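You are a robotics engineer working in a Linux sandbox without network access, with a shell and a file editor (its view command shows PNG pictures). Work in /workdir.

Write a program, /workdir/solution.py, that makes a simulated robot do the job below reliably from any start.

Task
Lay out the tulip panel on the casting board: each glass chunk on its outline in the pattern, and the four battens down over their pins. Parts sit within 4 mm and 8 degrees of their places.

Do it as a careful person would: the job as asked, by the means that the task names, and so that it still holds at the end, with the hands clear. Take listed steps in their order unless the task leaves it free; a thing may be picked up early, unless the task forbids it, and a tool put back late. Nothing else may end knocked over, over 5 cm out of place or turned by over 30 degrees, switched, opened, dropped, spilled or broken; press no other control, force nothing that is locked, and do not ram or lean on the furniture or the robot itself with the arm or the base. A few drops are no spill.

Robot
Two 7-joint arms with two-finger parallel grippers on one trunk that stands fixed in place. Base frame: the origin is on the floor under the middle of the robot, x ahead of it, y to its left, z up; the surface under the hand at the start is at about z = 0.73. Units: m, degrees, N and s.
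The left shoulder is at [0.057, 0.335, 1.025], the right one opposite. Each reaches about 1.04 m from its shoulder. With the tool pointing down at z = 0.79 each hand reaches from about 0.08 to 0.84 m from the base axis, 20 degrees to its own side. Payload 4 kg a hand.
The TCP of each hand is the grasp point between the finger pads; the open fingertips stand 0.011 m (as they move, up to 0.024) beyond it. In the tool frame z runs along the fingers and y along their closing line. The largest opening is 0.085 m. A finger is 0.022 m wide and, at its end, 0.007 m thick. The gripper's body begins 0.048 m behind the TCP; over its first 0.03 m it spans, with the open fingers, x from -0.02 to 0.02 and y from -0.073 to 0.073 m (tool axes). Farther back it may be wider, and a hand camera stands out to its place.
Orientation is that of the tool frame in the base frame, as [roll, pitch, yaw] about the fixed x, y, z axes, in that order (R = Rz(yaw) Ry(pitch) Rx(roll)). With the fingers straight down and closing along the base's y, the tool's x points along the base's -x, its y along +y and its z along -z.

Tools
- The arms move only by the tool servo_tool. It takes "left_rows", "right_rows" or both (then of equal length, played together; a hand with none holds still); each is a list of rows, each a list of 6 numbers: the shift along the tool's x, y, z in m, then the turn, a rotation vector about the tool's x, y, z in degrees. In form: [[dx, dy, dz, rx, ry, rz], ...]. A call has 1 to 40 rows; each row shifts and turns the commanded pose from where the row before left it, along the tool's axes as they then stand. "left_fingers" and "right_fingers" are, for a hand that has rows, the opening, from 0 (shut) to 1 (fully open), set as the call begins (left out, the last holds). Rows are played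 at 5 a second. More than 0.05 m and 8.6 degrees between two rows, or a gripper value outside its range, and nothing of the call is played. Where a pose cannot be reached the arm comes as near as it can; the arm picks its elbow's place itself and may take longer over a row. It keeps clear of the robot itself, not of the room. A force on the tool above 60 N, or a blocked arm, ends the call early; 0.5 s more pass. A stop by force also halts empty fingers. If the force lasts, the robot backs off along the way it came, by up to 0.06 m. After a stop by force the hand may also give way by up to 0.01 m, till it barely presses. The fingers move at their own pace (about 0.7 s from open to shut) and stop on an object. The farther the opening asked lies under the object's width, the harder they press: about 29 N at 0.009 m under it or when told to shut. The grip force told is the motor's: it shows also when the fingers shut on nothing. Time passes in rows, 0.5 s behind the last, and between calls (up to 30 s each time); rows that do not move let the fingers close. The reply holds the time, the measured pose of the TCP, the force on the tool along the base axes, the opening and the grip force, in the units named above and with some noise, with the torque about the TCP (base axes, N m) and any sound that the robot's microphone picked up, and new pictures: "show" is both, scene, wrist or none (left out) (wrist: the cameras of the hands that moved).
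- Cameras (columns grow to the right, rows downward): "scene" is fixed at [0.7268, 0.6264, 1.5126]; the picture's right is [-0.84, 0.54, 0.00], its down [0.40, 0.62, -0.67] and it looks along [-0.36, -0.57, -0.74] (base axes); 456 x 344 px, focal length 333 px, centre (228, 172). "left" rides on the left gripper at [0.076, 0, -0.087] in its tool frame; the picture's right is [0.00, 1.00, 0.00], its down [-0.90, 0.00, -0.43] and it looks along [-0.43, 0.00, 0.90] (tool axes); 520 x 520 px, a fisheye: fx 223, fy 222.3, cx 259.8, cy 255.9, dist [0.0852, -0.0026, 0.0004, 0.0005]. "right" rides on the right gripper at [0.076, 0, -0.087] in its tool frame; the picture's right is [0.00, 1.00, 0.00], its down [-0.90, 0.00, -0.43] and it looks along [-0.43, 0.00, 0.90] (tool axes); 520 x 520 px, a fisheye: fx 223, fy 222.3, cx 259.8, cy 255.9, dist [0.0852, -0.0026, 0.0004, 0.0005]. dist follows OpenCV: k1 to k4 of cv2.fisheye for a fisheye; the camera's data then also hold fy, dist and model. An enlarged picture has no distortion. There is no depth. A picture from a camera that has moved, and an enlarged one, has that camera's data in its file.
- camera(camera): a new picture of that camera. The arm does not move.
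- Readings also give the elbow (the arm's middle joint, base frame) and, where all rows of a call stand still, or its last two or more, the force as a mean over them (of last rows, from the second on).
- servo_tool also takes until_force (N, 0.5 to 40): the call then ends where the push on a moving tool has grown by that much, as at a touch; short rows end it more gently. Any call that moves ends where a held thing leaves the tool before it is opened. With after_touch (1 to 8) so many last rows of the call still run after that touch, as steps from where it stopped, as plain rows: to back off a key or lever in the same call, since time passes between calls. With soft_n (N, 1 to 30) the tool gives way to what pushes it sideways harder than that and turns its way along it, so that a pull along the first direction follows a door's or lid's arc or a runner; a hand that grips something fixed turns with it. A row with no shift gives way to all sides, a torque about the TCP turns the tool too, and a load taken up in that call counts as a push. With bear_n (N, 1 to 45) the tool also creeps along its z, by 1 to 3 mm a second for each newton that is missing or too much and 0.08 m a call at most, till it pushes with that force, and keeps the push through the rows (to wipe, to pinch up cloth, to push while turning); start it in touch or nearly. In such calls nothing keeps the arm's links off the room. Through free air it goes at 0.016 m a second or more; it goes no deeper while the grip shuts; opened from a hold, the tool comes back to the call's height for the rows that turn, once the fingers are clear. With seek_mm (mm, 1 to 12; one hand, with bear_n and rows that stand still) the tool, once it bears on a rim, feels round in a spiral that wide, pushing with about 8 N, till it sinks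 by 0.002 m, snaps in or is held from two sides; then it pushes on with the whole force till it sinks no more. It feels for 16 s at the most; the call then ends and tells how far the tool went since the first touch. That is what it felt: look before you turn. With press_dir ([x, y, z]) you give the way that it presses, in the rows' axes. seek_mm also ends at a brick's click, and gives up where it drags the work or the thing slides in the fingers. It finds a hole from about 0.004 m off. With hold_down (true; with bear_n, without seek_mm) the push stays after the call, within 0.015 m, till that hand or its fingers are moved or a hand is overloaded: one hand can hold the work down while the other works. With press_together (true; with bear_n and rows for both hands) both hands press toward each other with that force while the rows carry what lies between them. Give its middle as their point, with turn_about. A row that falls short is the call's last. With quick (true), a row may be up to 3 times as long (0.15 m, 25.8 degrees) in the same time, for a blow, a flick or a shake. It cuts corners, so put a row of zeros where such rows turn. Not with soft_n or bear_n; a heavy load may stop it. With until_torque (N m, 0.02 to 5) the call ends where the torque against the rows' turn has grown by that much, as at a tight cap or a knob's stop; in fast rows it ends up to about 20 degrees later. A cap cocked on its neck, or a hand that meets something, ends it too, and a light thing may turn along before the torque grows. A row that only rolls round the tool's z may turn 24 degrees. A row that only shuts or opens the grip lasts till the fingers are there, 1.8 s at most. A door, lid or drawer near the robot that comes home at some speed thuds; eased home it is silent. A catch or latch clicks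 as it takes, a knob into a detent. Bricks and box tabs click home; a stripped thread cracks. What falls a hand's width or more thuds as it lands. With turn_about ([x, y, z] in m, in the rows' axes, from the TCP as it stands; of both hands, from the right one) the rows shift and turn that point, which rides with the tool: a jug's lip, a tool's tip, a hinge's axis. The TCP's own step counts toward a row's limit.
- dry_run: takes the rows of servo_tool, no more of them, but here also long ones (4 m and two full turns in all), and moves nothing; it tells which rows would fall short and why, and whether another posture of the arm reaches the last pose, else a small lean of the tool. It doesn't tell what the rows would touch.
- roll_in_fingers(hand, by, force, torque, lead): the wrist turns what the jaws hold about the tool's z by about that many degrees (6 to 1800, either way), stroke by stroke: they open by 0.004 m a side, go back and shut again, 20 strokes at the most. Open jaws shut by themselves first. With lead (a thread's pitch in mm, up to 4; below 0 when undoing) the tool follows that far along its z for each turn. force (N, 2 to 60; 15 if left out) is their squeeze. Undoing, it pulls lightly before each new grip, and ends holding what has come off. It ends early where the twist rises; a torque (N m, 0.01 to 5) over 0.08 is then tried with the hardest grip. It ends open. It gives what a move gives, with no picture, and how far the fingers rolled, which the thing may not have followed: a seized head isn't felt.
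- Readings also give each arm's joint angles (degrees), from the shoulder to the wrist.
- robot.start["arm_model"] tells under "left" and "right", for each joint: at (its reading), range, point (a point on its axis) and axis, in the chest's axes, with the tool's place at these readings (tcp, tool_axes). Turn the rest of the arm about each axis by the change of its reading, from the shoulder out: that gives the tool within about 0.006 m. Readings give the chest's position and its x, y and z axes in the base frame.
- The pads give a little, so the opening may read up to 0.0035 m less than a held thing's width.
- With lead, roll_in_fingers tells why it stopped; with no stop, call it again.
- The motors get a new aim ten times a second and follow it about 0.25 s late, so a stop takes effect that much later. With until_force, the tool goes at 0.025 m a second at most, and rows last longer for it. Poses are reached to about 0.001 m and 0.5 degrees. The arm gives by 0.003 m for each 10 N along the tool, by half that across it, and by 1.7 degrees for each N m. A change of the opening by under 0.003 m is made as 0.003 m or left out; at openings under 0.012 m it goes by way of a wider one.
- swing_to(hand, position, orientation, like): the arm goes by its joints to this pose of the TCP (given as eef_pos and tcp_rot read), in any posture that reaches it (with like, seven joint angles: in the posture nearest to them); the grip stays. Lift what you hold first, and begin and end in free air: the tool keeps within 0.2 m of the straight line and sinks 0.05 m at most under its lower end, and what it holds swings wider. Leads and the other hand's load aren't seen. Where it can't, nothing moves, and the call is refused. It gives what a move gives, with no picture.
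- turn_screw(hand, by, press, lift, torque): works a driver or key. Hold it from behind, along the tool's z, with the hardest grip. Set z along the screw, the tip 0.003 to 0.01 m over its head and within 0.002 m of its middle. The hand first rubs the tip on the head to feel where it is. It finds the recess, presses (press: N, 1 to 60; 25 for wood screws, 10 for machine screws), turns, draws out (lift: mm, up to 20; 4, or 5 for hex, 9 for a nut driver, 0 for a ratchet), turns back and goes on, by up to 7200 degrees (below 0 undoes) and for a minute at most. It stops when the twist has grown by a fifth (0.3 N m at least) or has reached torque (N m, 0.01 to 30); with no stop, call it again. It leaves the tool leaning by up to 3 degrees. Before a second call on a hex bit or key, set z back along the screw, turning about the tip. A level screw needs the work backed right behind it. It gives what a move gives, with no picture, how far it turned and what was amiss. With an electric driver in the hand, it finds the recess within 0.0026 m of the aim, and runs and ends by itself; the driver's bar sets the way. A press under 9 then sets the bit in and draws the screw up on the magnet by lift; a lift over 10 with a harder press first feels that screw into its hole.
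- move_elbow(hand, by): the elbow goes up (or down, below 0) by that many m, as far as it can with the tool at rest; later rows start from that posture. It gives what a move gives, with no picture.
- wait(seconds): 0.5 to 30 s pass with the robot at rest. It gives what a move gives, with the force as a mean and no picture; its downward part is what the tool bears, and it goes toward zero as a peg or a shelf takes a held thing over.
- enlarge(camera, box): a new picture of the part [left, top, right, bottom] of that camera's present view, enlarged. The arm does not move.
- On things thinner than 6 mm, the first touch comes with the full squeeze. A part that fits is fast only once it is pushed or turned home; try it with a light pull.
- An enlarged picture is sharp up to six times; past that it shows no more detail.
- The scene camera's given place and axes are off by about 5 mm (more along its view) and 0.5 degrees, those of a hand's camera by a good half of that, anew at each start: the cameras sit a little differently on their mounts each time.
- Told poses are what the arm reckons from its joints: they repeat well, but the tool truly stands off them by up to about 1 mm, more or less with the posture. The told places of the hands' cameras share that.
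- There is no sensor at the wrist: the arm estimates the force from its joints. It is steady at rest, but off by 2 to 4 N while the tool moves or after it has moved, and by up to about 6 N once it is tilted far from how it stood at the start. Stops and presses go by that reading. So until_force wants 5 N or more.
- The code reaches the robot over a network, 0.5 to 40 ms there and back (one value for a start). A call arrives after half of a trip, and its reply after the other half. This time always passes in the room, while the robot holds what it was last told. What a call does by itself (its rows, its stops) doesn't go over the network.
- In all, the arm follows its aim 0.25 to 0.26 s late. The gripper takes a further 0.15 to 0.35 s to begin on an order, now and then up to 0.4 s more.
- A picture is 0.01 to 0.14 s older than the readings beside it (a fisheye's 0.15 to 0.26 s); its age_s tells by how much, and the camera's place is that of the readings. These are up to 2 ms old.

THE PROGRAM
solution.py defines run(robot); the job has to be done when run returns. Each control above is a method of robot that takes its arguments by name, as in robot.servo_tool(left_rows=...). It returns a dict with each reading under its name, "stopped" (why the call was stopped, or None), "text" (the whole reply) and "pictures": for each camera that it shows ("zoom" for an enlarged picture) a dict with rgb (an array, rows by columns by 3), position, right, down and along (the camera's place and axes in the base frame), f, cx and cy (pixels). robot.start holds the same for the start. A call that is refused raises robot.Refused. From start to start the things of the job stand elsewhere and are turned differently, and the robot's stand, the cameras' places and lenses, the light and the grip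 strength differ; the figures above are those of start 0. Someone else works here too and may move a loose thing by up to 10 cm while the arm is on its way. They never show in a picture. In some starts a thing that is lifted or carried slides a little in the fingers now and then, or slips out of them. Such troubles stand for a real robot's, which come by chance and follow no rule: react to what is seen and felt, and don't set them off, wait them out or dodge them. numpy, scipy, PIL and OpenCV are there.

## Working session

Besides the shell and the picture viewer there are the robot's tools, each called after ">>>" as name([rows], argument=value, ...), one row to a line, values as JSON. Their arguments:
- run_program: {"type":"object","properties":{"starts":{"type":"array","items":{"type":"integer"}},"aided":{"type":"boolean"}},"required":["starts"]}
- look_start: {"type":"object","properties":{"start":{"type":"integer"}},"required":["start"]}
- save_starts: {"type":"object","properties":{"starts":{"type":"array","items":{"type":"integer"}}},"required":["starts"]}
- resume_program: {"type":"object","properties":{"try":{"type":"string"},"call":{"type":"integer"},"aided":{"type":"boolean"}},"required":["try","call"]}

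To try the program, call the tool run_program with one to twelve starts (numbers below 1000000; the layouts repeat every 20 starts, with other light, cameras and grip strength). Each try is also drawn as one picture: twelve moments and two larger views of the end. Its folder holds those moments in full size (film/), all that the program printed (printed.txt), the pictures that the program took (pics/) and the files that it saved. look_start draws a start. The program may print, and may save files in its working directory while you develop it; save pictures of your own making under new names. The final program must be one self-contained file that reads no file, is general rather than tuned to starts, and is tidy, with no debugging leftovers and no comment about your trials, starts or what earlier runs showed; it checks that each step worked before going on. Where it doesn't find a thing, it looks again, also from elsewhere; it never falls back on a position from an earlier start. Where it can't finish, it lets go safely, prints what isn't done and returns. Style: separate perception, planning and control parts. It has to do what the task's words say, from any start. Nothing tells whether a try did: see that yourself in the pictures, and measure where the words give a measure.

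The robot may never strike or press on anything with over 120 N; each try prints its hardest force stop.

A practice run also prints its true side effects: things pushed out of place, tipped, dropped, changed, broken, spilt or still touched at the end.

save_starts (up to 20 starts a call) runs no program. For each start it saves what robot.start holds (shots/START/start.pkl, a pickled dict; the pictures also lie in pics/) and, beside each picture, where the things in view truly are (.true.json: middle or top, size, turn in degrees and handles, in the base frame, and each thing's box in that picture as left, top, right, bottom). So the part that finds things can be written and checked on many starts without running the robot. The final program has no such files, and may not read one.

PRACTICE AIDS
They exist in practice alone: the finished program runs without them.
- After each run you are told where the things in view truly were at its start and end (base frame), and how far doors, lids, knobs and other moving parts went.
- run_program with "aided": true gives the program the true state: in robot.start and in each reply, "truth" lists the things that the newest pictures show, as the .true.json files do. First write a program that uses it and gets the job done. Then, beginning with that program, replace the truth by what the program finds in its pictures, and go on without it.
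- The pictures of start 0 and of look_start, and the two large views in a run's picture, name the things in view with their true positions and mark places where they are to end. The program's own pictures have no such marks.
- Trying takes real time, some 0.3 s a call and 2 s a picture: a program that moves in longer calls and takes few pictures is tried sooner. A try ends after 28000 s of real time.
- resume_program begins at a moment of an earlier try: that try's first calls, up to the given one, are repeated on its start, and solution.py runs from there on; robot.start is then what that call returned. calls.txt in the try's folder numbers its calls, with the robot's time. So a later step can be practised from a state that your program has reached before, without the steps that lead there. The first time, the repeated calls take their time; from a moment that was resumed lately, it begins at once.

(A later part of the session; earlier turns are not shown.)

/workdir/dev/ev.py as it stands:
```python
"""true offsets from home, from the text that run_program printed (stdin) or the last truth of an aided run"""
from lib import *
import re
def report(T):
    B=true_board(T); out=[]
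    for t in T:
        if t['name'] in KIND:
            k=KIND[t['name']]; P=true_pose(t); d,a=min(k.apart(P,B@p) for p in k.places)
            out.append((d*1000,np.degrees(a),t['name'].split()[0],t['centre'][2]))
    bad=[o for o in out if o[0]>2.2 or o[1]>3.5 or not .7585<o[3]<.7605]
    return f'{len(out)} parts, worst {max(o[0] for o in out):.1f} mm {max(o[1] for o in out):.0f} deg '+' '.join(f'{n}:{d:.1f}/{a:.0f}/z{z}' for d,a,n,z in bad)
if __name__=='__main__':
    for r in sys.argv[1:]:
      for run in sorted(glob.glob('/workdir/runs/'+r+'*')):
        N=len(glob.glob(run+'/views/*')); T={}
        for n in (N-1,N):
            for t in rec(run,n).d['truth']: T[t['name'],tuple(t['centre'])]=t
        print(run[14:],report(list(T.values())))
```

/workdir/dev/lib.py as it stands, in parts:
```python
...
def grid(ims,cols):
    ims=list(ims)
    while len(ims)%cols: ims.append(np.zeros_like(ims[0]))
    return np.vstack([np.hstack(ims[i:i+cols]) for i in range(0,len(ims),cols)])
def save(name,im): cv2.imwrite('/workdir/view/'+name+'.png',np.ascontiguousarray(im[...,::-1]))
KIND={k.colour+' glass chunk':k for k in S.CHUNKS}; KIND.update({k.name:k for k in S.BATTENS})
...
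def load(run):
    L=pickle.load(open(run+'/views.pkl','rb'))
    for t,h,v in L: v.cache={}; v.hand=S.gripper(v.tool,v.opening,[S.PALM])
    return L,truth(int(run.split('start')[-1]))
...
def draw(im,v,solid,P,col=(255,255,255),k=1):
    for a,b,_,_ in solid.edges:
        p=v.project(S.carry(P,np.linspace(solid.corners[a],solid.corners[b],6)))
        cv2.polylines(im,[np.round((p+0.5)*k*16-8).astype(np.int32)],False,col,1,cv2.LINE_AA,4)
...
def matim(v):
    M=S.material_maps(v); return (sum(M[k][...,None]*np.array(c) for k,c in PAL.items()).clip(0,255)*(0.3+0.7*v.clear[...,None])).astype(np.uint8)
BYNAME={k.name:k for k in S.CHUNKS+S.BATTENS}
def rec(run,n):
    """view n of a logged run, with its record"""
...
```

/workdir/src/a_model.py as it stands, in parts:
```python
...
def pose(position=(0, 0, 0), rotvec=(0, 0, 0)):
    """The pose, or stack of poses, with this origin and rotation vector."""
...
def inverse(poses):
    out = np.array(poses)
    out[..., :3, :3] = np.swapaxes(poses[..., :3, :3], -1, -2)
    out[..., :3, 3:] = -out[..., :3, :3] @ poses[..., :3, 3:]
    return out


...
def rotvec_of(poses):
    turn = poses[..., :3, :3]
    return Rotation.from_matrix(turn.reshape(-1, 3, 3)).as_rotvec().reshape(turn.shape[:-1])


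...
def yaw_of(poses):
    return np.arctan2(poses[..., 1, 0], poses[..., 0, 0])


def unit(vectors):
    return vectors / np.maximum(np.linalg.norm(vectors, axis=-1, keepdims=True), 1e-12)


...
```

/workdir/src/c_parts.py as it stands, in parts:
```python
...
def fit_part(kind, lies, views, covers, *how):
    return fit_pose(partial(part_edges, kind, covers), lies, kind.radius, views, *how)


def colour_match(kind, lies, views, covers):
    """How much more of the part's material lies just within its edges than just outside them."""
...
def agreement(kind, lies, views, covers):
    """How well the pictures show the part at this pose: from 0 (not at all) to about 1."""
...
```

```bash
cd /workdir; dev/odd.sh 019_start76 | cut -c1-190 | head -70
```

```text
== 019_start76
r 82 c31 find teal chunk v12,13,14 0.47 at[575 228 751] t0/0 err[-0.1 -0. -0. ] y0  
r 221 c82 lowered [ 0.5 -0.2 3.2] [-0.1 0.1 -0.3] F [ 0.2 -0.8 2.2] True <orange chunk>
r 260 c98 TROUBLE take the left hand did not get hold of the red chunk <red chunk>
r 276 c104 revise red chunk v39,40,41 -0.00 at[374 283 751] t0/0 err[-98.2 -5.3 0. ] y9 MISSING  
r 276 c104 LAY red chunk 2 
r 304 c114 STOP ['travel'] stopped in row 4 (left hand): the held thing left the tool; the commanded pose is now the measured one 
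r 304 c114 TROUBLE travel the red chunk slipped out of the fingers 
r 314 c120 revise teal chunk v46,47,48 0.44 at[575 229 751] t0/0 err[-0.2 0.1 -0. ] y1  
r 314 c120 LAY red chunk 3 
r 348 c131 STOP ['travel'] stopped in row 6 (left hand): the held thing left the tool; the commanded pose is now the measured one 
r 348 c131 TROUBLE travel the red chunk slipped out of the fingers 
r 358 c137 LAY red chunk 4 
r 404 c150 hand_over 
r 411 c152 swing r ['hand_over'] [-27 10 4 99 -1 71 152] to [568 56 947] 15 from [ 380 -519 1030] -60 
r 430 c159 swing l ['hand_over'] [-78 48 -89 130 25 22 -50] to [ 380 520 1030] -150 from [424 244 958] -150 
r 594 c223 lowered [0.7 0.1 5. ] [ 0. -0.2 0.2] F [-1.5 -2.2 0.2] True <green chunk>
r 643 c242 lowered [ 0.7 -0.5 3.1] [ 0.1 0. -0.1] F [-0.3 0.1 -0.1] True <teal chunk>
r 868 c330 slide v124 [1.6 0. 0. ] 0.61 <short batten>
r 873 c331 lowered [ 1. 0.5 16. ] [-0.1 -0. -0.1] F [ 0.8 -1.8 0.3] True 
r 878 c332 STOP ['seek'] stopped in row 1 (right hand): it sank and bears again, or is held from two sides; the commanded pose is now the measured one 
r 878 c332 sought [ -3.5 -0.1 -16.5] 1, 1.0248] chest axes: [[1.0, 0.0, 0.0], [0.0, 1.0, 0.0], [0.0, 0.0, 1.0]] stopped in row 1 (right hand): it sank 
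r 894 c338 revise brown chunk v125,126 0.30 at[402 9 759] t0/0 err[-0.4 -0.4 0. ] y-1 MISSING  
r 894 c338 find brown chunk v125,126 0.30 at[402 9 759] t0/0 err[-0.4 -0.4 0. ] y-1 MISSING  
r 894 c338 SEEK brown chunk 2 
r 952 c358 slide v133 [2.4 0. 0. ] 0.93 <long batten>
r 952 c358 board NOT unmoved v133 
r 965 c362 NO board r v134,135 [473.3 -54.4 748.3] y-86.46 err[ -4.7 -13.4] 
r 974 c364 lowered [ 0.5 0.4 11.5] [ 0.2 -0.1 -0.5] F [0.1 0.7 1.2] True 
r 979 c365 STOP ['seek'] stopped in row 1 (right hand): it sank and bears again, or is held from two sides; the commanded pose is now the measured one 
r 979 c365 sought [-1.1 0.7 -7.8] 1, 1.0248] chest axes: [[1.0, 0.0, 0.0], [0.0, 1.0, 0.0], [0.0, 0.0, 1.0]] stopped in row 1 (right hand): it sank an 
r1040 c390 revise cream chunk v143,144 0.03 at[443 -44 759] t0/0 err[-10.1 -9.5 0. ] y14 MISSING  
r1040 c390 revise brown chunk v143,144 0.72 at[404 19 759] t0/0 err[-0.3 -1. -0. ] y-1 home 2.5 0.1 moved [-0.2 -1.5 0. ] 
r1040 c390 revise purple chunk v143,144 0.75 at[ 419 -119 759] t0/0 err[-0.4 0.5 -0. ] y1 home 0.9 0.3 moved [-1.2 -1. 0. ] 
r1040 c390 find cream chunk v143,144 0.59 at[460 -36 758] t90/0 err[14.6 -1.7 -1. ] y95 home 20.5 172.5 moved [17.2 7.8 -1.4] 
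r1040 c390 LAY cream chunk 2 
r1052 c394 find cream chunk v145,146 0.70 at[453 -34 759] t0/0 err[0.4 0.9 0. ] y-0 home 15.5 10.5 moved [-6.7 1.7 1.4] 
r1052 c394 revise red chunk v145,146 0.76 at[517 -38 759] t0/0 err[-0.7 0. -0. ] y0 home 1.6 1.2 moved [-1. -1.3 0. ] 
r1052 c394 revise green chunk v145,146 0.69 at[447 14 759] t0/0 err[-0.1 0.6 0. ] y-0 home 4.7 7.6 moved [-5.4 0.9 0. ] 
r1052 c394 revise teal chunk v145,146 0.70 at[464 -99 759] t0/0 err[-0.8 0.2 0. ] y-1 home 2.3 0.8 moved [-1.8 -1.5 0. ] 
r1085 c409 LAY orange chunk 2 
r1095 c413 find orange chunk v152,153 0.72 at[522 -85 759] t0/0 err[ 0.2 -0.1 0. ] y0 home 4.0 0.1  
r1095 c413 revise yellow chunk v152,153 0.75 at[ 544 -124 759] t0/0 err[-0.3 0.4 0. ] y0 home 2.2 0.1 moved [-1.9 -2. 0. ] 
r1115 c419 STOP ['travel'] stopped in row 3 (right hand): the held thing left the tool; the commanded pose is now the measured one 
r1115 c419 TROUBLE travel the orange chunk slipped out of the fingers 
r1134 c425 revise blue chunk v156,157,158 0.39 at[511 47 759] t0/0 err[15.7 2.2 0. ] y-0 home 10.0 2.4 moved [-8.8 -4.3 0. ] 
r1134 c425 find orange chunk v156,157,158 0.63 at[518 -88 759] t0/0 err[0.3 0. 0. ] y-0 home 8.8 0.5 moved [-4.1 -2.4 8. ] 
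r1134 c425 LAY blue chunk 2 
r1148 c429 find blue chunk v159,160 0.69 at[496 45 759] t0/0 err[ 0.6 0.5 -0. ] y-1 home 24.6 1.8 moved [-15. -1.9 0. ] 
r1148 c429 move None 
r1148 c429 Traceback (most recent call last): 
ror: can't multiply sequence by non-int of type 'numpy.bool' 
swings 3 real  1460
```

```bash
cd /workdir; awk '/ c3[2-9][0-9] | c4[0-9][0-9] /' runs/019_start76/log.txt | grep -v "revise" | cut -c7-170 | sed 's/  */ /g' | head -60; cat > dev/t4.py <<'E'
from lib import *
ims=[]
for n in (132,133,134,136,142,143,155,156,159):
    v=rec('019_start76',n); im=v.rgb.copy()
    ims.append(cv2.resize(im,(520,520)))
    print(n,v.d['stack'][1:],[ (t['name'][:5],t['centre'][:2],t['yaw']) for t in v.d['truth'] if t['name'] in('casting board',)])
save('a',grid(ims,3))
E
cd dev; python t4.py
```

```text
r 851 c322 find short batten v120,121 1.04 at[ 455 -315 752] t0/0 err[-0.6 0.5 0. ] y-0 
r 851 c322 move r lean0 spare7.0 tip[17 0 -4] > r lean0 spare1.2 tip[17 0 -4]
r 863 c326 took w-0.1 [ 0.1 -0.7 0.2] [-0.8 -2.3 2.2]
r 868 c330 slide v124 [1.6 0. 0. ] 0.61
r 873 c331 lowered [ 1. 0.5 16. ] [-0.1 -0. -0.1] F [ 0.8 -1.8 0.3] True
r 878 c332 STOP ['seek'] stopped in row 1 (right hand): it sank and bears again, or is held from two sides; the commanded pose is now the measured one
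r 878 c332 sought [ -3.5 -0.1 -16.5] 1, 1.0248] chest axes: [[1.0, 0.0, 0.0], [0.0, 1.0, 0.0], [0.0, 0.0, 1.0]] stopped in row 1 (right hand): it sank and bears 
r 894 c338 board r v125,126 [473.5 -54.2 748.3] y-86.56 err[-0.5 0.8]
r 894 c338 find short batten v125,126 0.96 at[466 67 760] t0/0 err[-0.4 0.3 0. ] y0 home 0.7 0.0 moved [ 2.2 -0.5 0.4]
r 894 c338 find brown chunk v125,126 0.30 at[402 9 759] t0/0 err[-0.4 -0.4 0. ] y-1 MISSING 
r 894 c338 SEEK brown chunk 2
r 908 c342 board r v127,128 [473.3 -54.4 748.3] y-86.46 err[-0.7 0.6]
r 908 c342 find brown chunk v127,128 0.87 at[402 9 759] t0/0 err[-0.5 -0.6 -0. ] y-1 home 1.0 0.3 
r 908 c342 LAY long batten 1
r 923 c346 find long batten v129,130 1.03 at[ 456 -366 752] t0/0 err[0.2 0.4 0. ] y-0 
r 923 c346 move r lean0 spare7.0 tip[27 0 -4] > r lean0 spare3.9 tip[27 0 -4]
r 936 c350 took w-0.1 [-0.3 0.1 -0.7] [-1. -1.9 2.9]
r 946 c354 swing r LOAD ['put_home'] [ 46 52 37 77 -33 62 -90] to [572 -75 822] 94 from [570 -71 822] 94
r 952 c358 slide v133 [2.4 0. 0. ] 0.93
r 952 c358 board NOT unmoved v133
r 952 c358 look_over_board
r 965 c362 NO board r v134,135 [473.3 -54.4 748.3] y-86.46 err[ -4.7 -13.4]
r 965 c362 board r v134,135 [478.5 -40.8 748.3] y-84.45 err[0.5 0.2]
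r 974 c364 lowered [ 0.5 0.4 11.5] [ 0.2 -0.1 -0.5] F [0.1 0.7 1.2] True
r 979 c365 STOP ['seek'] stopped in row 1 (right hand): it sank and bears again, or is held from two sides; the commanded pose is now the measured one
r 979 c365 sought [-1.1 0.7 -7.8] 1, 1.0248] chest axes: [[1.0, 0.0, 0.0], [0.0, 1.0, 0.0], [0.0, 0.0, 1.0]] stopped in row 1 (right hand): it sank and bears aga
r 994 c371 board r v136,137 [477.6 -41.7 748.3] y-84.99 err[-0.4 -0.7]
r 994 c371 find long batten v136,137 1.08 at[575 -32 760] t0/0 err[-0. -0. 0.] y-0 home 1.4 0.6 moved [ 1.3 0.4 -3.6]
r 994 c371 LAY long batten 1
r1006 c375 find long batten v138,139 1.04 at[ 454 -266 752] t0/0 err[-0.7 0.4 0. ] y-0 
r1006 c375 move r lean0 spare7.0 tip[13 0 -4] > r lean0 spare1.2 tip[13 0 -4]
r1018 c379 took w-0.1 [ 0.6 -0.3 0.1] [-2.2 -2.7 3.7]
r1023 c383 slide v142 [-0. 0. 0.] 0.99
r1029 c384 lowered [ 0.4 -0.2 -0.3] [-0. 0.1 0.1] F [-0.3 -2.7 7.8] False
r1040 c390 board r v143,144 [477.4 -41.3 748.3] y-84.77 err[-0.6 -0.3]
r1040 c390 find long batten v143,144 1.08 at[381 -51 760] t0/0 err[-0.1 0.5 0. ] y0 home 0.5 0.1 
r1040 c390 find cream chunk v143,144 0.59 at[460 -36 758] t90/0 err[14.6 -1.7 -1. ] y95 home 20.5 172.5 moved [17.2 7.8 -1.4]
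r1040 c390 LAY cream chunk 2
r1052 c394 board r v145,146 [477.6 -40.8 748.3] y-84.80 err[-0.4 0.2]
r1052 c394 find cream chunk v145,146 0.70 at[453 -34 759] t0/0 err[0.4 0.9 0. ] y-0 home 15.5 10.5 moved [-6.7 1.7 1.4]
r1052 c394 move r lean0 spare2.2 tip[ 0 18 -5] > r lean0 spare1.2 tip[ 0 18 -5]
r1065 c398 took w-0.1 [ 0.8 0.8 -0.4] [-1.1 -2.5 1.2]
r1074 c403 lowered [ 0.7 -0.1 0. ] [-0.1 -0.1 -0.1] F [ 0.1 -1.7 2.7] True
r1085 c409 board r v150,151 [477.7 -40.9 748.3] y-84.68 err[-0.3 0.1]
r1085 c409 find cream chunk v150,151 0.77 at[442 -44 759] t0/0 err[-0.3 0.2 -0. ] y-0 home 0.5 0.6 
r1085 c409 LAY orange chunk 2
r1095 c413 board r v152,153 [477.9 -40.8 748.3] y-84.72 err[-0.1 0.2]
r1095 c413 find orange chunk v152,153 0.72 at[522 -85 759] t0/0 err[ 0.2 -0.1 0. ] y0 home 4.0 0.1 
r1095 c413 move r lean0 spare2.1 tip[ -1 -12 -5] > r lean0 spare1.2 tip[ -1 -12 -5]
r1113 c417 took w0.1 [-0.2 -0.3 0.2] [0.2 0.6 0.3]
r1115 c419 STOP ['travel'] stopped in row 3 (right hand): the held thing left the tool; the commanded pose is now the measured one
r1115 c419 TROUBLE travel the orange chunk slipped out of the fingers
r1115 c419 survey [ 0.5 -0.1 0.8]
r1134 c425 board r v156,157,158 [477.7 -40.5 748.3] y-84.56 err[-0.3 0.5]
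r1134 c425 find orange chunk v156,157,158 0.63 at[518 -88 759] t0/0 err[0.3 0. 0. ] y-0 home 8.8 0.5 moved [-4.1 -2.4 8. ]
r1134 c425 LAY blue chunk 2
r1148 c429 board r v159,160 [477.5 -40.3 748.3] y-84.64 err[-0.5 0.7]
r1148 c429 find blue chunk v159,160 0.69 at[496 45 759] t0/0 err[ 0.6 0.5 -0. ] y-1 home 24.6 1.8 moved [-15. -1.9 0. ]
r1148 c429 move None
r1148 c429 Traceback (most recent call last):
132 ['pick'] [('casti', [0.474, -0.055], -86.0)]
133 ['put_home'] [('casti', [0.478, -0.041], -84.0)]
134 ['put_home', 'look_over_board'] [('casti', [0.478, -0.041], -84.0)]
136 ['study', 'measure'] [('casti', [0.478, -0.041], -84.0)]
142 ['put_home'] [('casti', [0.478, -0.041], -84.0)]
143 ['study', 'measure'] [('casti', [0.478, -0.041], -84.0)]
155 ['pick'] [('casti', [0.478, -0.041], -84.0)]
156 ['survey'] [('casti', [0.478, -0.041], -84.0)]
159 ['study', 'measure'] [('casti', [0.478, -0.041], -84.0)]
```

View /workdir/view/a.png

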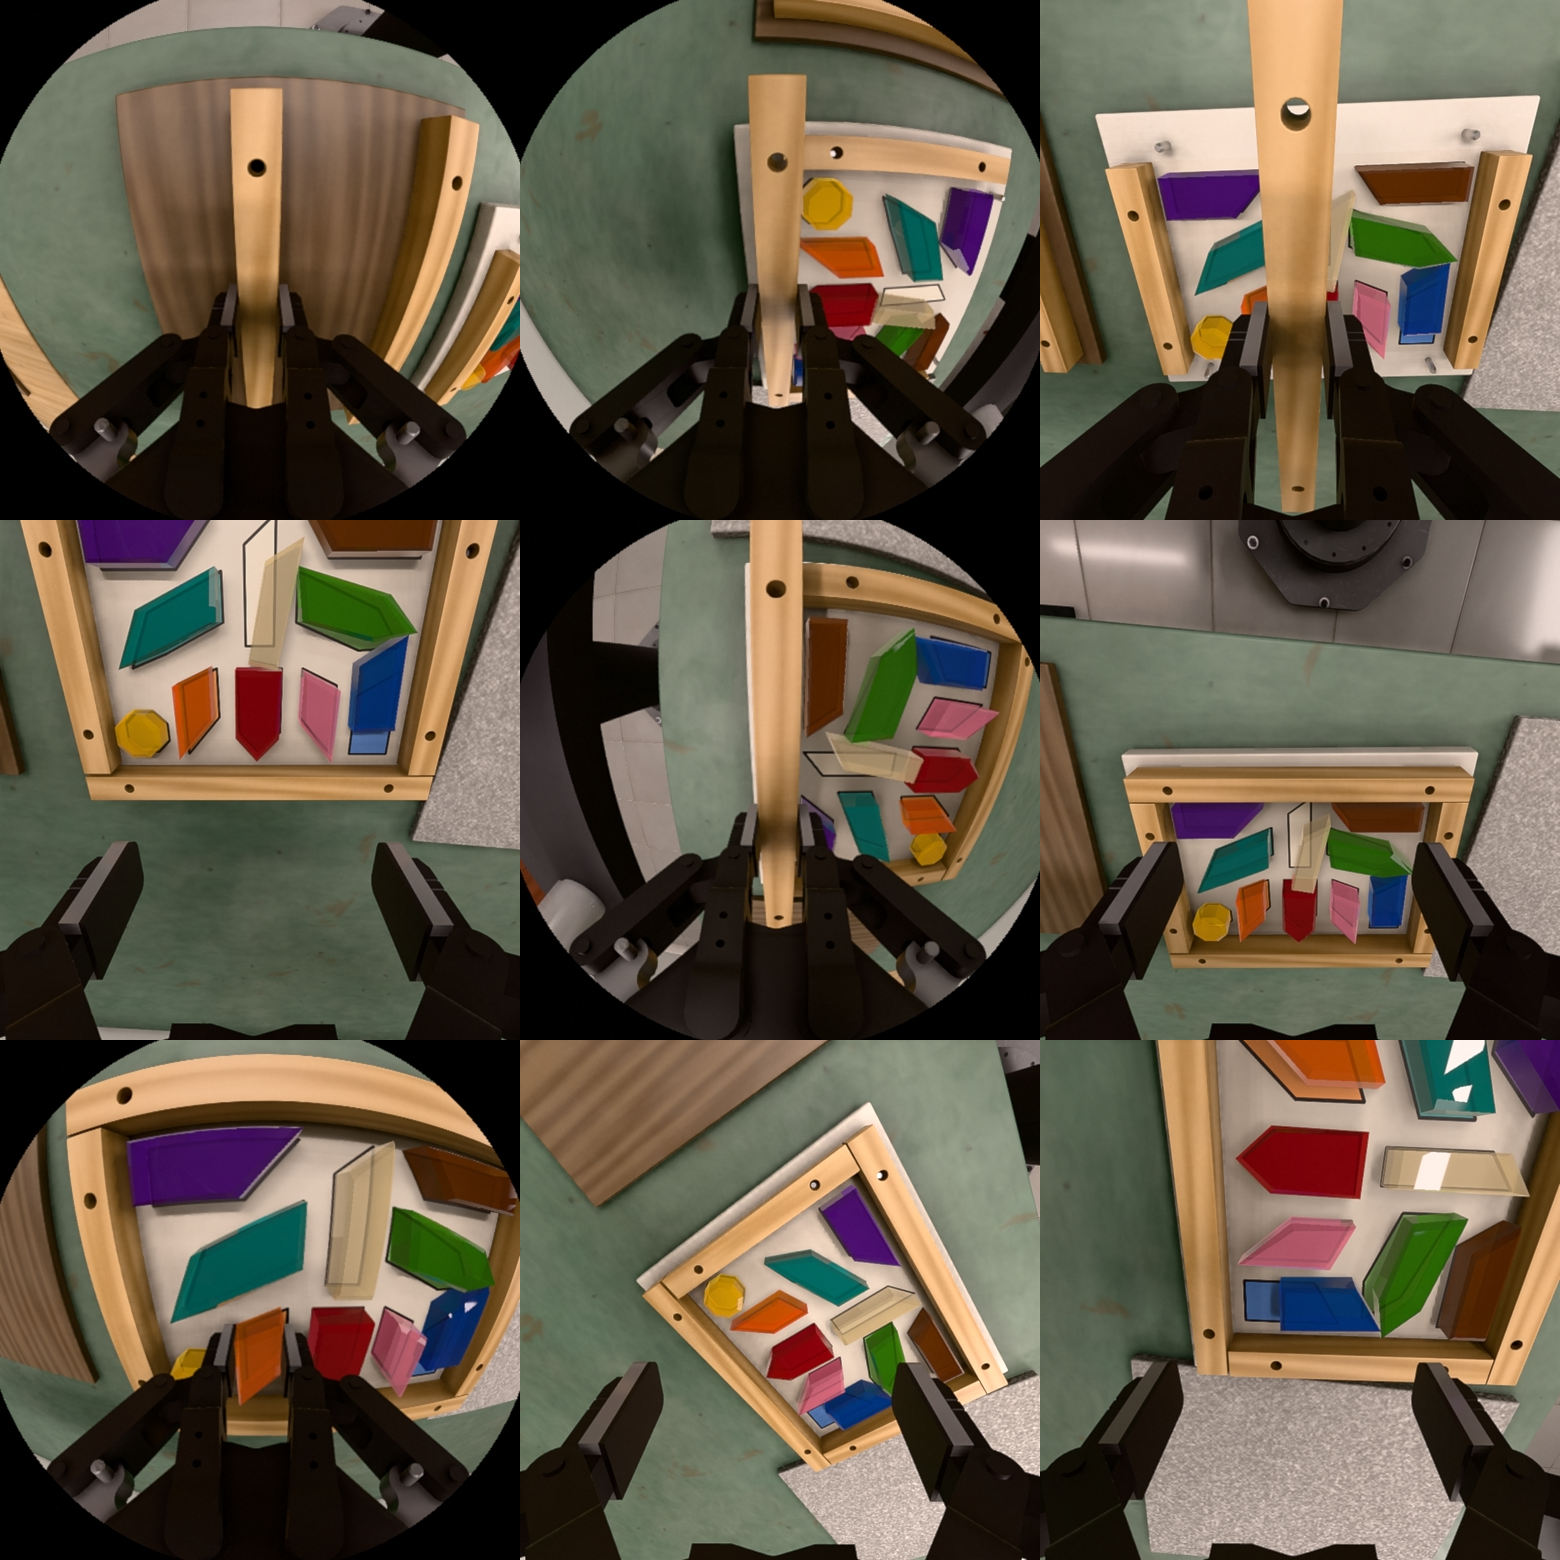

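```bash
cd /workdir; ls runs/019_start76; sed -n '349,359p' runs/019_start76/calls.txt | cut -c1-330; cat > dev/t4.py <<'E'
from lib import *
for n in (132,133,134,135):
    v=rec('019_start76',n); P=v.load[0][1]
    print(n,v.d['tool'][:3,3]*1000,P[:3,3]*1000,np.degrees(S.yaw_of(P)),[ (t['centre'],t['yaw'],t['tilt']) for t in v.d['truth'] if t['name']=='long batten'])
E
cd dev; python t4.py; ls ../runs/019_start76/film
```

```text
calls.txt
film
film.png
log.txt
pics
printed.txt
solution.py
views
349 934.7 s servo_tool
350 936.0 s servo_tool
351 936.1 s camera
352 937.8 s servo_tool
353 945.4 s servo_tool
354 946.3 s servo_tool
355 948.0 s servo_tool
356 949.7 s swing_to
357 951.6 s servo_tool
358 951.7 s camera
359 959.6 s servo_tool
132 [ 429.9 -365.9  772.5] [ 456.24 -365.63  752.05] -179.5 [([0.455, -0.266, 0.752], -179.0, 0), ([0.456, -0.366, 0.752], -179.0, 0)]
133 [571.7 -74.6 822.1] [570.16 -48.3  801.65] -86.5 [([0.455, -0.266, 0.752], -179.0, 0), ([0.571, -0.053, 0.794], -87.0, 8)]
134 [437.9 -56.9 896.5] [461.78 -55.48 876.  ] -176.5 [([0.455, -0.266, 0.752], -179.0, 0), ([0.46, -0.056, 0.869], -177.0, 8)]
135 [510.  -52.3 896.9] [486.17 -53.81 876.36] 3.799999999999998 [([0.455, -0.266, 0.752], -179.0, 0), ([0.489, -0.054, 0.869], 4.0, 8)]
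00_0s.png
01_28s.png
02_106s.png
03_145s.png
04_189s.png
05_268s.png
06_342s.png
07_501s.png
08_620s.png
09_774s.png
10_1067s.png
11_1148s.png
```

```bash
cd /workdir; grep -h -B3 "slipped" runs/01[6-9]*/log.txt | grep -E "took|slipped" | cut -c7-90 | sed 's/  */ /g' | awk '/took/{t=$0} /slipped/{print t" || "$0}' | sed -E 's/ c[0-9]+ took.*\|\|/ ->/; s/ c[0-9]+ TROUBLE//; s/slipped.*//' | tr '\n' ';'; cd dev; cat > t_hand3.py <<'E'
from lib import *
from multiprocessing import Pool
cv2.setNumThreads(1)
def items():
    import re
    return [(run,int(m)) for run in sorted(glob.glob('/workdir/runs/01[789]*')) for m in re.findall(r'slide v(\d+)',open(run+'/log.txt').read())]
def one(it):
    v=rec(*it); k=BYNAME[v.d['load'][0]]; P=v.load[0][1]; hold=v.d['load'][1]
    ts=[t for t in v.d['truth'] if KIND.get(t['name']) is k]
    t=min(ts,key=lambda t:np.linalg.norm(P[:3,3]-t['centre']))
    e=P[:3,:3].T@(np.array(t['centre'])-P[:3,3])
    F=S.fit_part(k,P,[v],(),np.array([5,5,5,3,2])*S.MM,np.array([1,0,1,0,1,0]),P[:3,:3]); D=S.inverse(P)@F
    G=S.fit_part(k,P,[v],(),np.array([5,5,3,2])*S.MM,np.array([1,0,1,0,0,0]),P[:3,:3]); E=S.inverse(P)@G
    return it,k.name[0],hold[0,3]*1000,e[0]*1000,e[2]*1000*np.sign(P[2,2]),t['tilt'],D[0,3]*1000,D[2,3]*1000*np.sign(P[2,2]),np.degrees(S.rotvec_of(D)[1]),S.agreement(k,F,[v],()),E[0,3]*1000,S.agreement(k,G,[v],())
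R=Pool(2).map(one,items()); print(); print(len(R))
for r in R:
    if r[5]>0 or abs(r[4])>1.6 or abs(r[8])>2.5 or abs(r[6]-r[3])>1.3: print(r[0][0][-2:],r[0][1],r[1],'hold %3.0f | true x %4.1f z %4.1f tilt %d | fit x %4.1f z %4.1f pitch %4.1f ag %.2f | old x %4.1f ag %.2f'%r[2:])
print(np.bincount(np.abs([r[2] for r in R]).round().astype(int)//7))
E
python t_hand3.py
```

```text
r 749 -> r 752 travel the purple chunk ;r 849 -> r 852 travel the short batten ;r 136 -> r 138 travel the blue chunk ;r 146 -> r 148 travel the blue chunk ;r 618 -> r 620 travel the purple chunk ;r 415 -> r 416 travel the cream chunk ;r 302 -> r 304 travel the red chunk ;r 344 -> r 348 travel the red chunk ;r1113 -> r1115 travel the orange chunk ;r 174 -> r 177 travel the pink chunk ;r 410 -> r 416 travel the cream chunk ;r 845 -> r 847 travel the short batten ;r 858 -> r 860 travel the short batten ;
77
28 96 s hold -26 | true x  0.8 z -0.9 tilt 1 | fit x  0.2 z -1.8 pitch -0.6 ag 1.00 | old x  0.0 ag 1.00
28 110 l hold  27 | true x -0.7 z -3.7 tilt 3 | fit x -0.4 z -3.5 pitch -4.0 ag 0.99 | old x -0.5 ag 0.91
65 96 s hold -18 | true x -0.4 z  0.4 tilt 1 | fit x -0.6 z  1.2 pitch  0.0 ag 0.90 | old x -0.6 ag 0.90
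65 108 l hold   6 | true x  0.5 z  0.3 tilt 0 | fit x  1.2 z  3.3 pitch  3.2 ag 0.40 | old x  1.5 ag 0.30
70 94 s hold   0 | true x  0.6 z -0.1 tilt 1 | fit x  0.8 z -3.6 pitch  1.9 ag 1.01 | old x  1.2 ag 1.02
70 104 s hold  26 | true x -0.7 z  0.0 tilt 1 | fit x -0.2 z -0.9 pitch -0.4 ag 1.04 | old x -0.2 ag 1.03
62 96 s hold  -1 | true x 55.1 z -0.4 tilt 0 | fit x -5.1 z -3.6 pitch -0.6 ag 0.27 | old x -4.2 ag 0.27
62 119 s hold -36 | true x  0.6 z -2.0 tilt 1 | fit x  0.2 z -3.4 pitch -0.3 ag 1.03 | old x  0.3 ag 1.03
62 133 l hold  12 | true x -0.8 z  0.3 tilt 1 | fit x -1.5 z -3.2 pitch  1.7 ag 1.01 | old x -1.3 ag 1.00
66 90 s hold  -0 | true x -0.4 z  0.2 tilt 0 | fit x -0.5 z -4.0 pitch -2.6 ag 0.85 | old x -1.0 ag 0.84
67 84 s hold   0 | true x  0.4 z -0.3 tilt 0 | fit x -7.4 z 17.0 pitch  5.5 ag 0.16 | old x -3.2 ag 0.14
69 96 s hold  -9 | true x -0.8 z  0.0 tilt 0 | fit x -5.7 z  7.0 pitch  6.0 ag 0.10 | old x -4.3 ag 0.08
69 108 l hold  27 | true x -1.3 z  0.1 tilt 1 | fit x -0.6 z -2.0 pitch  1.1 ag 0.96 | old x -0.7 ag 1.00
71 98 s hold -18 | true x -0.7 z -1.8 tilt 2 | fit x -0.2 z -7.0 pitch -1.0 ag 0.68 | old x -0.4 ag 0.70
71 110 l hold  13 | true x -0.3 z  0.4 tilt 1 | fit x  0.1 z -2.3 pitch  0.5 ag 0.90 | old x  0.1 ag 0.92
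72 106 s hold -27 | true x -1.1 z -0.6 tilt 1 | fit x -1.1 z -0.8 pitch  0.1 ag 1.04 | old x -1.1 ag 1.05
72 114 l hold  27 | true x  0.4 z -0.6 tilt 0 | fit x  0.3 z -7.0 pitch -2.6 ag 0.60 | old x -0.2 ag 0.55
73 99 s hold  -0 | true x  0.9 z -0.0 tilt 0 | fit x -0.1 z -3.9 pitch  2.7 ag 0.95 | old x  0.4 ag 0.94
73 117 s hold  25 | true x  0.3 z -0.1 tilt 179 | fit x -0.0 z -0.2 pitch -0.4 ag 1.01 | old x  0.1 ag 0.99
73 129 l hold -13 | true x -0.9 z -0.3 tilt 1 | fit x -0.1 z -0.3 pitch  0.2 ag 0.88 | old x -0.1 ag 0.88
75 96 s hold   0 | true x -1.3 z  0.2 tilt 0 | fit x -1.1 z -4.2 pitch  2.8 ag 0.94 | old x -0.6 ag 0.94
75 104 s hold  18 | true x -0.1 z -0.6 tilt 1 | fit x  1.5 z -2.9 pitch -4.2 ag 0.93 | old x  0.3 ag 0.93
75 110 l hold  26 | true x -0.6 z  0.4 tilt 1 | fit x -0.3 z -2.2 pitch -0.5 ag 0.51 | old x -0.4 ag 0.52
74 99 s hold  -0 | true x  0.5 z  0.3 tilt 0 | fit x  0.7 z -5.8 pitch -4.2 ag 0.85 | old x -0.4 ag 0.83
74 113 l hold  26 | true x  0.1 z  0.3 tilt 1 | fit x -0.0 z -3.0 pitch -0.4 ag 0.99 | old x -0.1 ag 0.98
76 124 s hold  18 | true x -0.6 z -0.6 tilt 0 | fit x  1.7 z  2.0 pitch -0.7 ag 0.58 | old x  1.6 ag 0.61
76 133 l hold  26 | true x  4.8 z -7.6 tilt 8 | fit x  4.2 z -6.1 pitch -6.6 ag 0.96 | old x  2.4 ag 0.93
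77 95 s hold   1 | true x  0.5 z -2.2 tilt 0 | fit x  0.2 z -0.5 pitch -0.8 ag 0.75 | old x  0.1 ag 0.79
78 108 s hold   0 | true x -0.3 z  0.6 tilt 0 | fit x -0.4 z -3.5 pitch -2.5 ag 0.84 | old x -0.9 ag 0.89
78 122 l hold  26 | true x -0.5 z -3.7 tilt 3 | fit x  0.4 z -2.3 pitch -4.3 ag 0.91 | old x  0.8 ag 0.87
79 111 s hold   0 | true x  0.3 z  0.2 tilt 0 | fit x  0.0 z -4.5 pitch -3.0 ag 1.01 | old x -0.7 ag 1.01
79 125 s hold -18 | true x -1.7 z -0.9 tilt 1 | fit x -1.0 z -6.2 pitch -2.0 ag 0.77 | old x -1.4 ag 0.80
79 132 l hold  27 | true x -0.6 z  0.5 tilt 1 | fit x -0.9 z -4.1 pitch  0.7 ag 0.75 | old x -1.0 ag 0.74
80 138 s hold  -0 | true x  0.7 z  0.0 tilt 1 | fit x  0.5 z -1.8 pitch  0.7 ag 0.19 | old x  0.7 ag 0.19
90 138 l hold  26 | true x  0.1 z -3.1 tilt 3 | fit x -0.1 z -6.1 pitch -3.1 ag 0.96 | old x  0.0 ag 0.91
90 145 l hold -13 | true x  0.3 z  0.6 tilt 1 | fit x -0.2 z -1.6 pitch -0.1 ag 0.92 | old x -0.2 ag 0.92
[21 14 15 26  0  1]
```

```bash
cd /workdir; dev/odd.sh 019_start74 019_start77 019_start78 019_start79 019_start80 019_start81 019_start90 | grep -v -E "FINAL|STOP \['seek|lowered \[.* [1-5]\.[0-9]\]|slide " | cut -c1-150; cd dev; python ev.py 019
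```

```text
== 019_start74
r 67 c30 find orange chunk v12,13,14 0.68 at[320 99 751] t0/0 err[-2.1 1.2 -0. ] y-1  
r 93 c34 revise yellow chunk v15,16 0.56 at[449 144 751] t0/0 err[0.1 0.3 0. ] y-1 moved [ 1.8 -0.2 0. ] <blue chunk>
r 240 c92 find orange chunk v36,37 0.78 at[ 478 -153 759] t0/0 err[-0.3 -0.5 -0. ] y-1 home 2.1 0.6  <orange chunk>
r 254 c97 find red chunk v38,39 0.47 at[365 213 751] t0/0 err[-30.9 15.6 0. ] y-13 moved [ 30.4 -14.8 0. ] <red chunk>
r 272 c105 revise yellow chunk v42,43 0.67 at[447 144 751] t0/0 err[-1.9 0. 0. ] y-0 moved [-2. -0.2 0. ] 
r 741 c284 lowered [ 0.8 0.3 15.8] [-0. 0. -0.] F [-1.1 -1. 1. ] True <short batten>
r 746 c285 sought [ -2.3 -0.6 -16.1] 01, 1.025] chest axes: [[1.0, 0.0, 0.0], [0.0, 1.0, 0.0], [0.0, 0.0, 1.0]] stopped in row 1 (right hand): it sank
r 756 c291 revise brown chunk v107,108 0.39 at[372 -41 759] t0/0 err[ 0.1 -0. 0. ] y0 home 1.0 0.1  
r 804 c310 LAY orange chunk 2 
r 816 c314 find orange chunk v116,117 0.76 at[ 478 -153 759] t0/0 err[ 0. -0.5 -0. ] y-1 home 2.3 0.7  
r 880 c341 revise brown chunk v125,126,127,128 0.44 at[372 -42 759] t0/0 err[ 0.1 -1.1 0. ] y0 home 1.4 0.1  <long batten>
r 880 c341 revise purple chunk v125,126,127,128 0.44 at[ 373 -180 759] t0/0 err[-0.7 1. 0. ] y-0 home 1.0 0.0  
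r 880 c341 LAY orange chunk 3 
r 893 c345 find orange chunk v129,130 0.77 at[ 478 -153 759] t0/0 err[ 0. -0.5 0. ] y-1 home 2.6 0.7  
r 912 c353 revise purple chunk v131,132,133,134 0.43 at[ 373 -180 759] t0/0 err[-0.7 1. 0. ] y-0 home 1.0 0.0  
swings 1 real  1220
== 019_start77
r 765 c282 TROUBLE take the right hand did not get hold of the short batten 
r 778 c288 revise short batten v103,104,105 -0.00 at[ 479 -562 752] t0/0 err[-4.1 51.8 10. ] y-8 MISSING  
r 778 c288 LAY short batten 2 
r 823 c308 revise brown chunk v111,112 0.28 at[ 360 -100 759] t0/0 err[-0.3 0.6 0. ] y-0 MISSING  
r 823 c308 find brown chunk v111,112 0.31 at[363 -77 759] t90/0 err[ 1.9 30.7 0.5] y180 MISSING  
r 823 c308 SEEK brown chunk 2 
swings 1 real  1246
== 019_start78
r 73 c30 find yellow chunk v12,13,14 0.48 at[468 218 751] t0/0 err[0.7 0.4 0. ] y-1  
r 73 c30 find teal chunk v12,13,14 0.47 at[577 251 751] t0/0 err[-0. 0.6 0. ] y-0  
r 619 c224 find purple chunk v86,87 0.51 at[310 392 741] t0/26 err[-1.2 1.2 -5. ] y1 moved [-1. 1.3 -5.6] <purple chunk>
r 631 c228 find purple chunk v86,87,88,89 0.45 at[311 391 746] t27/26 err[0.1 0.4 0.7] y1 moved [ 1.4 -0.9 5.2] 
r 644 c230 NOT still there v90 0.30 
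r 653 c234 find purple chunk v91,92 0.41 at[312 390 746] t25/26 err[ 0.9 -0. 0.4] y0  
r 666 c238 find purple chunk v91,92,93,94 0.40 at[312 391 746] t26/26 err[0.5 0.6 0.7] y1  
swings 1 real  1278
== 019_start79
r 20 c9 FOUND board v4 [492. -48. 748.] y5.00 err[-2. 6.] 
r 177 c61 STOP ['travel'] stopped in row 5 (left hand): the held thing left the tool; the commanded pose is now the measured one <pink chunk>
r 177 c61 TROUBLE travel the pink chunk slipped out of the fingers 
r 190 c67 LAY pink chunk 2 
r 416 c154 STOP ['travel'] stopped in row 17 (left hand): the held thing left the tool; the commanded pose is now the measured one <cream chunk>
r 416 c154 TROUBLE travel the cream chunk slipped out of the fingers 
r 429 c160 revise brown chunk v61,62,63 0.73 at[433 147 751] t0/0 err[-1. 0.4 0. ] y0 moved [-1.2 2.4 0. ] 
r 429 c160 LAY cream chunk 2 
r 478 c173 hand_over 
r 502 c180 swing l ['hand_over'] [-61 64 -94 118 33 47 154] to [ 380 520 1030] -180 from [405 184 954] -15 
r 847 c313 STOP ['travel'] stopped in row 4 (right hand): the held thing left the tool; the commanded pose is now the measured one <short batten>
r 847 c313 TROUBLE travel the short batten slipped out of the fingers 
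r 864 c319 LAY short batten 2 
r1025 c378 revise cream chunk v140,141 0.42 at[497 -91 759] t0/0 err[-0.6 -0.3 -0. ] y-0 home 1.4 0.0  <long batten>
r1025 c378 revise brown chunk v140,141 0.55 at[ 430 -126 759] t0/0 err[1.2 0. 0. ] y0 home 1.1 0.7 moved [1.6 0.2 0. ] 
swings 2 real  1343
== 019_start80
r 11 c3 FOUND board v1 [432. -72. 748.] y-95.00 err[ 3. -2.] 
r 24 c9 FOUND board v4 [432. -68. 748.] y-95.00 err[3. 2.] 
r 66 c24 calibrated left res4.0 [-1. 1.7 -6.7] [-0.12, -0.12, 0.07] [428.8 -69.9 747.7] y-94.16 err[-0.2 0.1] 
r 77 c30 find yellow chunk v12,13,14 0.47 at[446 195 751] t0/0 err[0. 0.1 0. ] y2  
r 77 c30 find cream chunk v12,13,14 0.49 at[322 210 751] t0/0 err[0.3 0.6 0. ] y-1  
r 77 c30 find purple chunk v12,13,14 0.34 at[317 386 747] t8/11 err[-0.4 1.1 -1.4] y1 MISSING  
r 77 c30 SEEK purple chunk 1 
r 77 c30 search 
r 126 c42 NO board l v18,19,20 [429.3 -70.5 747.7] y-94.01 err[ 0.3 -0.5] 
r 299 c111 find pink chunk v48,49,50,51 0.50 at[584 387 746] t30/0 err[-80. 2.1 5.3] y21  <pink chunk>
r 315 c113 NOT still there v52 0.55 
r 334 c121 TROUBLE pick the pink chunk is no longer where it was 
r 347 c127 LAY pink chunk 2 
r 775 c283 LAY purple chunk 2 
r 817 c294 NOT still there v120 0.32 
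r 964 c350 revise long batten v139,140 1.12 at[ 426 -271 752] t0/0 err[ 0.3 -0.5 0. ] y-0 moved [-1.5 0.1 0. ] 
r1019 c373 revise short batten v148,149 1.01 at[ 420 -193 760] t0/0 err[ 0.4 -0.2 0. ] y-0 home 1.3 0.1 moved [ 1.6 -0.7 0. ] <long batten>
swings 2 real  1430
== 019_start81
r 59 c24 calibrated left res4.7 [-0.6 -2. 2.3] [-0.19, 0.01, -0.33] [491.5 -3.4 748.2] y-89.02 err[0.5 0.6] 
r 73 c30 find cream chunk v12,13,14 0.44 at[435 251 751] t0/0 err[-0.2 1.3 0. ] y-0  
r 157 c58 NOT held as meant v25 <pink chunk>
r 285 c108 board NOT unmoved v42 <red chunk>
r 768 c289 revise brown chunk v109,110 0.45 at[421 64 759] t0/0 err[-0.1 0.2 0. ] y-1 home 1.3 0.5  <short batten>
r 890 c335 revise purple chunk v125,126,127,128 0.43 at[427 -75 759] t0/0 err[-0.2 1. 0. ] y-0 home 1.0 0.1  <long batten>
swings 0 real  1190
== 019_start90
r 11 c3 FOUND board v1 [ 452. -168. 748.] y15.00 err[5. 1.] 
r 18 c5 FOUND board v2 [ 448. -168. 748.] y10.00 err[1. 1.] 
r 25 c7 FOUND board v3 [ 448. -168. 748.] y10.00 err[1. 1.] 
r 32 c9 FOUND board v4 [ 444. -168. 748.] y10.00 err[-3. 1.] 
r 352 c120 find yellow chunk v45,46 0.38 at[464 195 751] t0/0 err[-10.6 -22.6 0. ] y-1 MISSING  <yellow chunk>
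r 536 c188 revise blue chunk v70,71 0.40 at[ 352 -140 759] t0/0 err[ 0.7 0. -0. ] y0 home 1.8 0.0  <green chunk>
r 596 c210 find teal chunk v77,78 0.56 at[ 507 -172 759] t0/0 err[-0.2 -0.3 -0. ] y1 home 3.5 0.5 moved [ 2.4 2.8 -5.4] 
r 596 c210 LAY teal chunk 2 
r 607 c214 find teal chunk v79,80 0.56 at[ 508 -172 759] t0/0 err[ 0.2 -0.2 0. ] y1 home 4.1 0.4  
r 669 c241 board NOT unmoved v90 <brown chunk>
r 743 c266 NOT still there v99 0.18 <purple chunk>
r 860 c308 STOP ['travel'] stopped in row 4 (right hand): the held thing left the tool; the commanded pose is now the measured one <short batten>
r 860 c308 TROUBLE travel the short batten slipped out of the fingers 
r 872 c314 LAY short batten 2 
r 938 c341 revise long batten v125,126,127,128 1.03 at[ 470 -483 752] t0/0 err[-0.5 -0.2 0. ] y-0 moved [-1.7 -1.3 0. ] 
r 961 c350 lowered [-0.1 -1. 15.9] [ 0. -0. 0.3] F [ 1.1 -0.6 -0.2] True 
r 965 c351 sought [ -0.1 1.9 -16.2] 1, 1.0247] chest axes: [[1.0, 0.0, 0.0], [0.0, 1.0, 0.0], [0.0, 0.0, 1.0]] stopped in row 1 (right hand): it sank 
swings 0 real  1396
019_start74 14 parts, worst 2.2 mm 1 deg orange:2.2/0/z0.759
019_start76 14 parts, worst 24.8 mm 7 deg orange:9.4/1/z0.759 green:4.5/7/z0.759 teal:2.2/1/z0.759 yellow:3.4/1/z0.759 blue:24.8/2/z0.759
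019_start77 14 parts, worst 1.5 mm 1 deg 
019_start78 14 parts, worst 2.1 mm 1 deg 
019_start79 14 parts, worst 1.4 mm 1 deg 
019_start80 14 parts, worst 1.4 mm 0 deg 
019_start81 14 parts, worst 1.6 mm 1 deg 
019_start90 14 parts, worst 2.2 mm 1 deg pink:2.2/1/z0.759
```

```bash
cd /workdir/dev; cat > t4.py <<'E'
from lib import *
ims=[]
for run,n in (('019_start81',25),('018_start67',84),('018_start69',96),('019_start80',138),('019_start81',42),('019_start90',90)):
    v=rec(run,n); k=BYNAME[v.d['load'][0]]; P=v.load[0][1]; m=matim(v); draw(m,v,k.solid,P)
    ims.append(np.hstack([v.rgb[40:420,130:390],m[40:420,130:390]]))
    along=S.unit(np.cross(v.pose[:3,0],S.UP)); D=np.arange(-50,51)*0.002
    sc=np.array([S.agreement(k,Q,[v],())+S.colour_match(k,Q,[v],()) for Q in S.pose(D[:,None]*along)@P])
    print(run,n,D[sc.argmax()],'%.2f %.2f'%(sc.max(),sc[45:56].max()),'cm %.2f'%S.colour_match(k,P,[v],()))
save('a',grid(ims,3))
import re
out=[]
for run in sorted(glob.glob('/workdir/runs/019*')):
    for f in sorted(glob.glob(run+'/views/*')):
        d=pickle.load(open(f,'rb'))
        if d['load'] and d['stack'][-1]=='pick':
            v=rec(run,int(f[-7:-4])); k=BYNAME[v.d['load'][0]]; P=v.load[0][1]; along=S.unit(np.cross(v.pose[:3,0],S.UP))
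            sc=np.array([S.agreement(k,Q,[v],())+S.colour_match(k,Q,[v],()) for Q in S.pose(D[:,None]*along)@P])
            out.append((sc[45:56].max()-np.r_[sc[:45],sc[56:]].max(),sc[45:56].max(),run[-2:],f[-7:-4],k.name))
print(len(out)); [print('%.2f %.2f'%o[:2],*o[2:]) for o in sorted(out)[:6]]
E
python t4.py
```

```text
019_start81 25 0.016 0.74 0.46 cm 0.27
018_start67 84 -0.002 0.53 0.53 cm 0.32
018_start69 96 0.0 0.42 0.42 cm 0.29
019_start80 138 0.0 0.47 0.47 cm 0.29
019_start81 42 0.0 1.47 1.47 cm 0.74
019_start90 90 0.002 1.06 1.06 cm 0.49
118
-0.28 0.46 81 025 pink chunk
-0.10 0.49 76 148 cream chunk
-0.01 0.98 78 082 brown chunk
0.14 1.00 77 074 brown chunk
0.15 1.09 79 090 brown chunk
0.16 1.76 79 138 long batten
```

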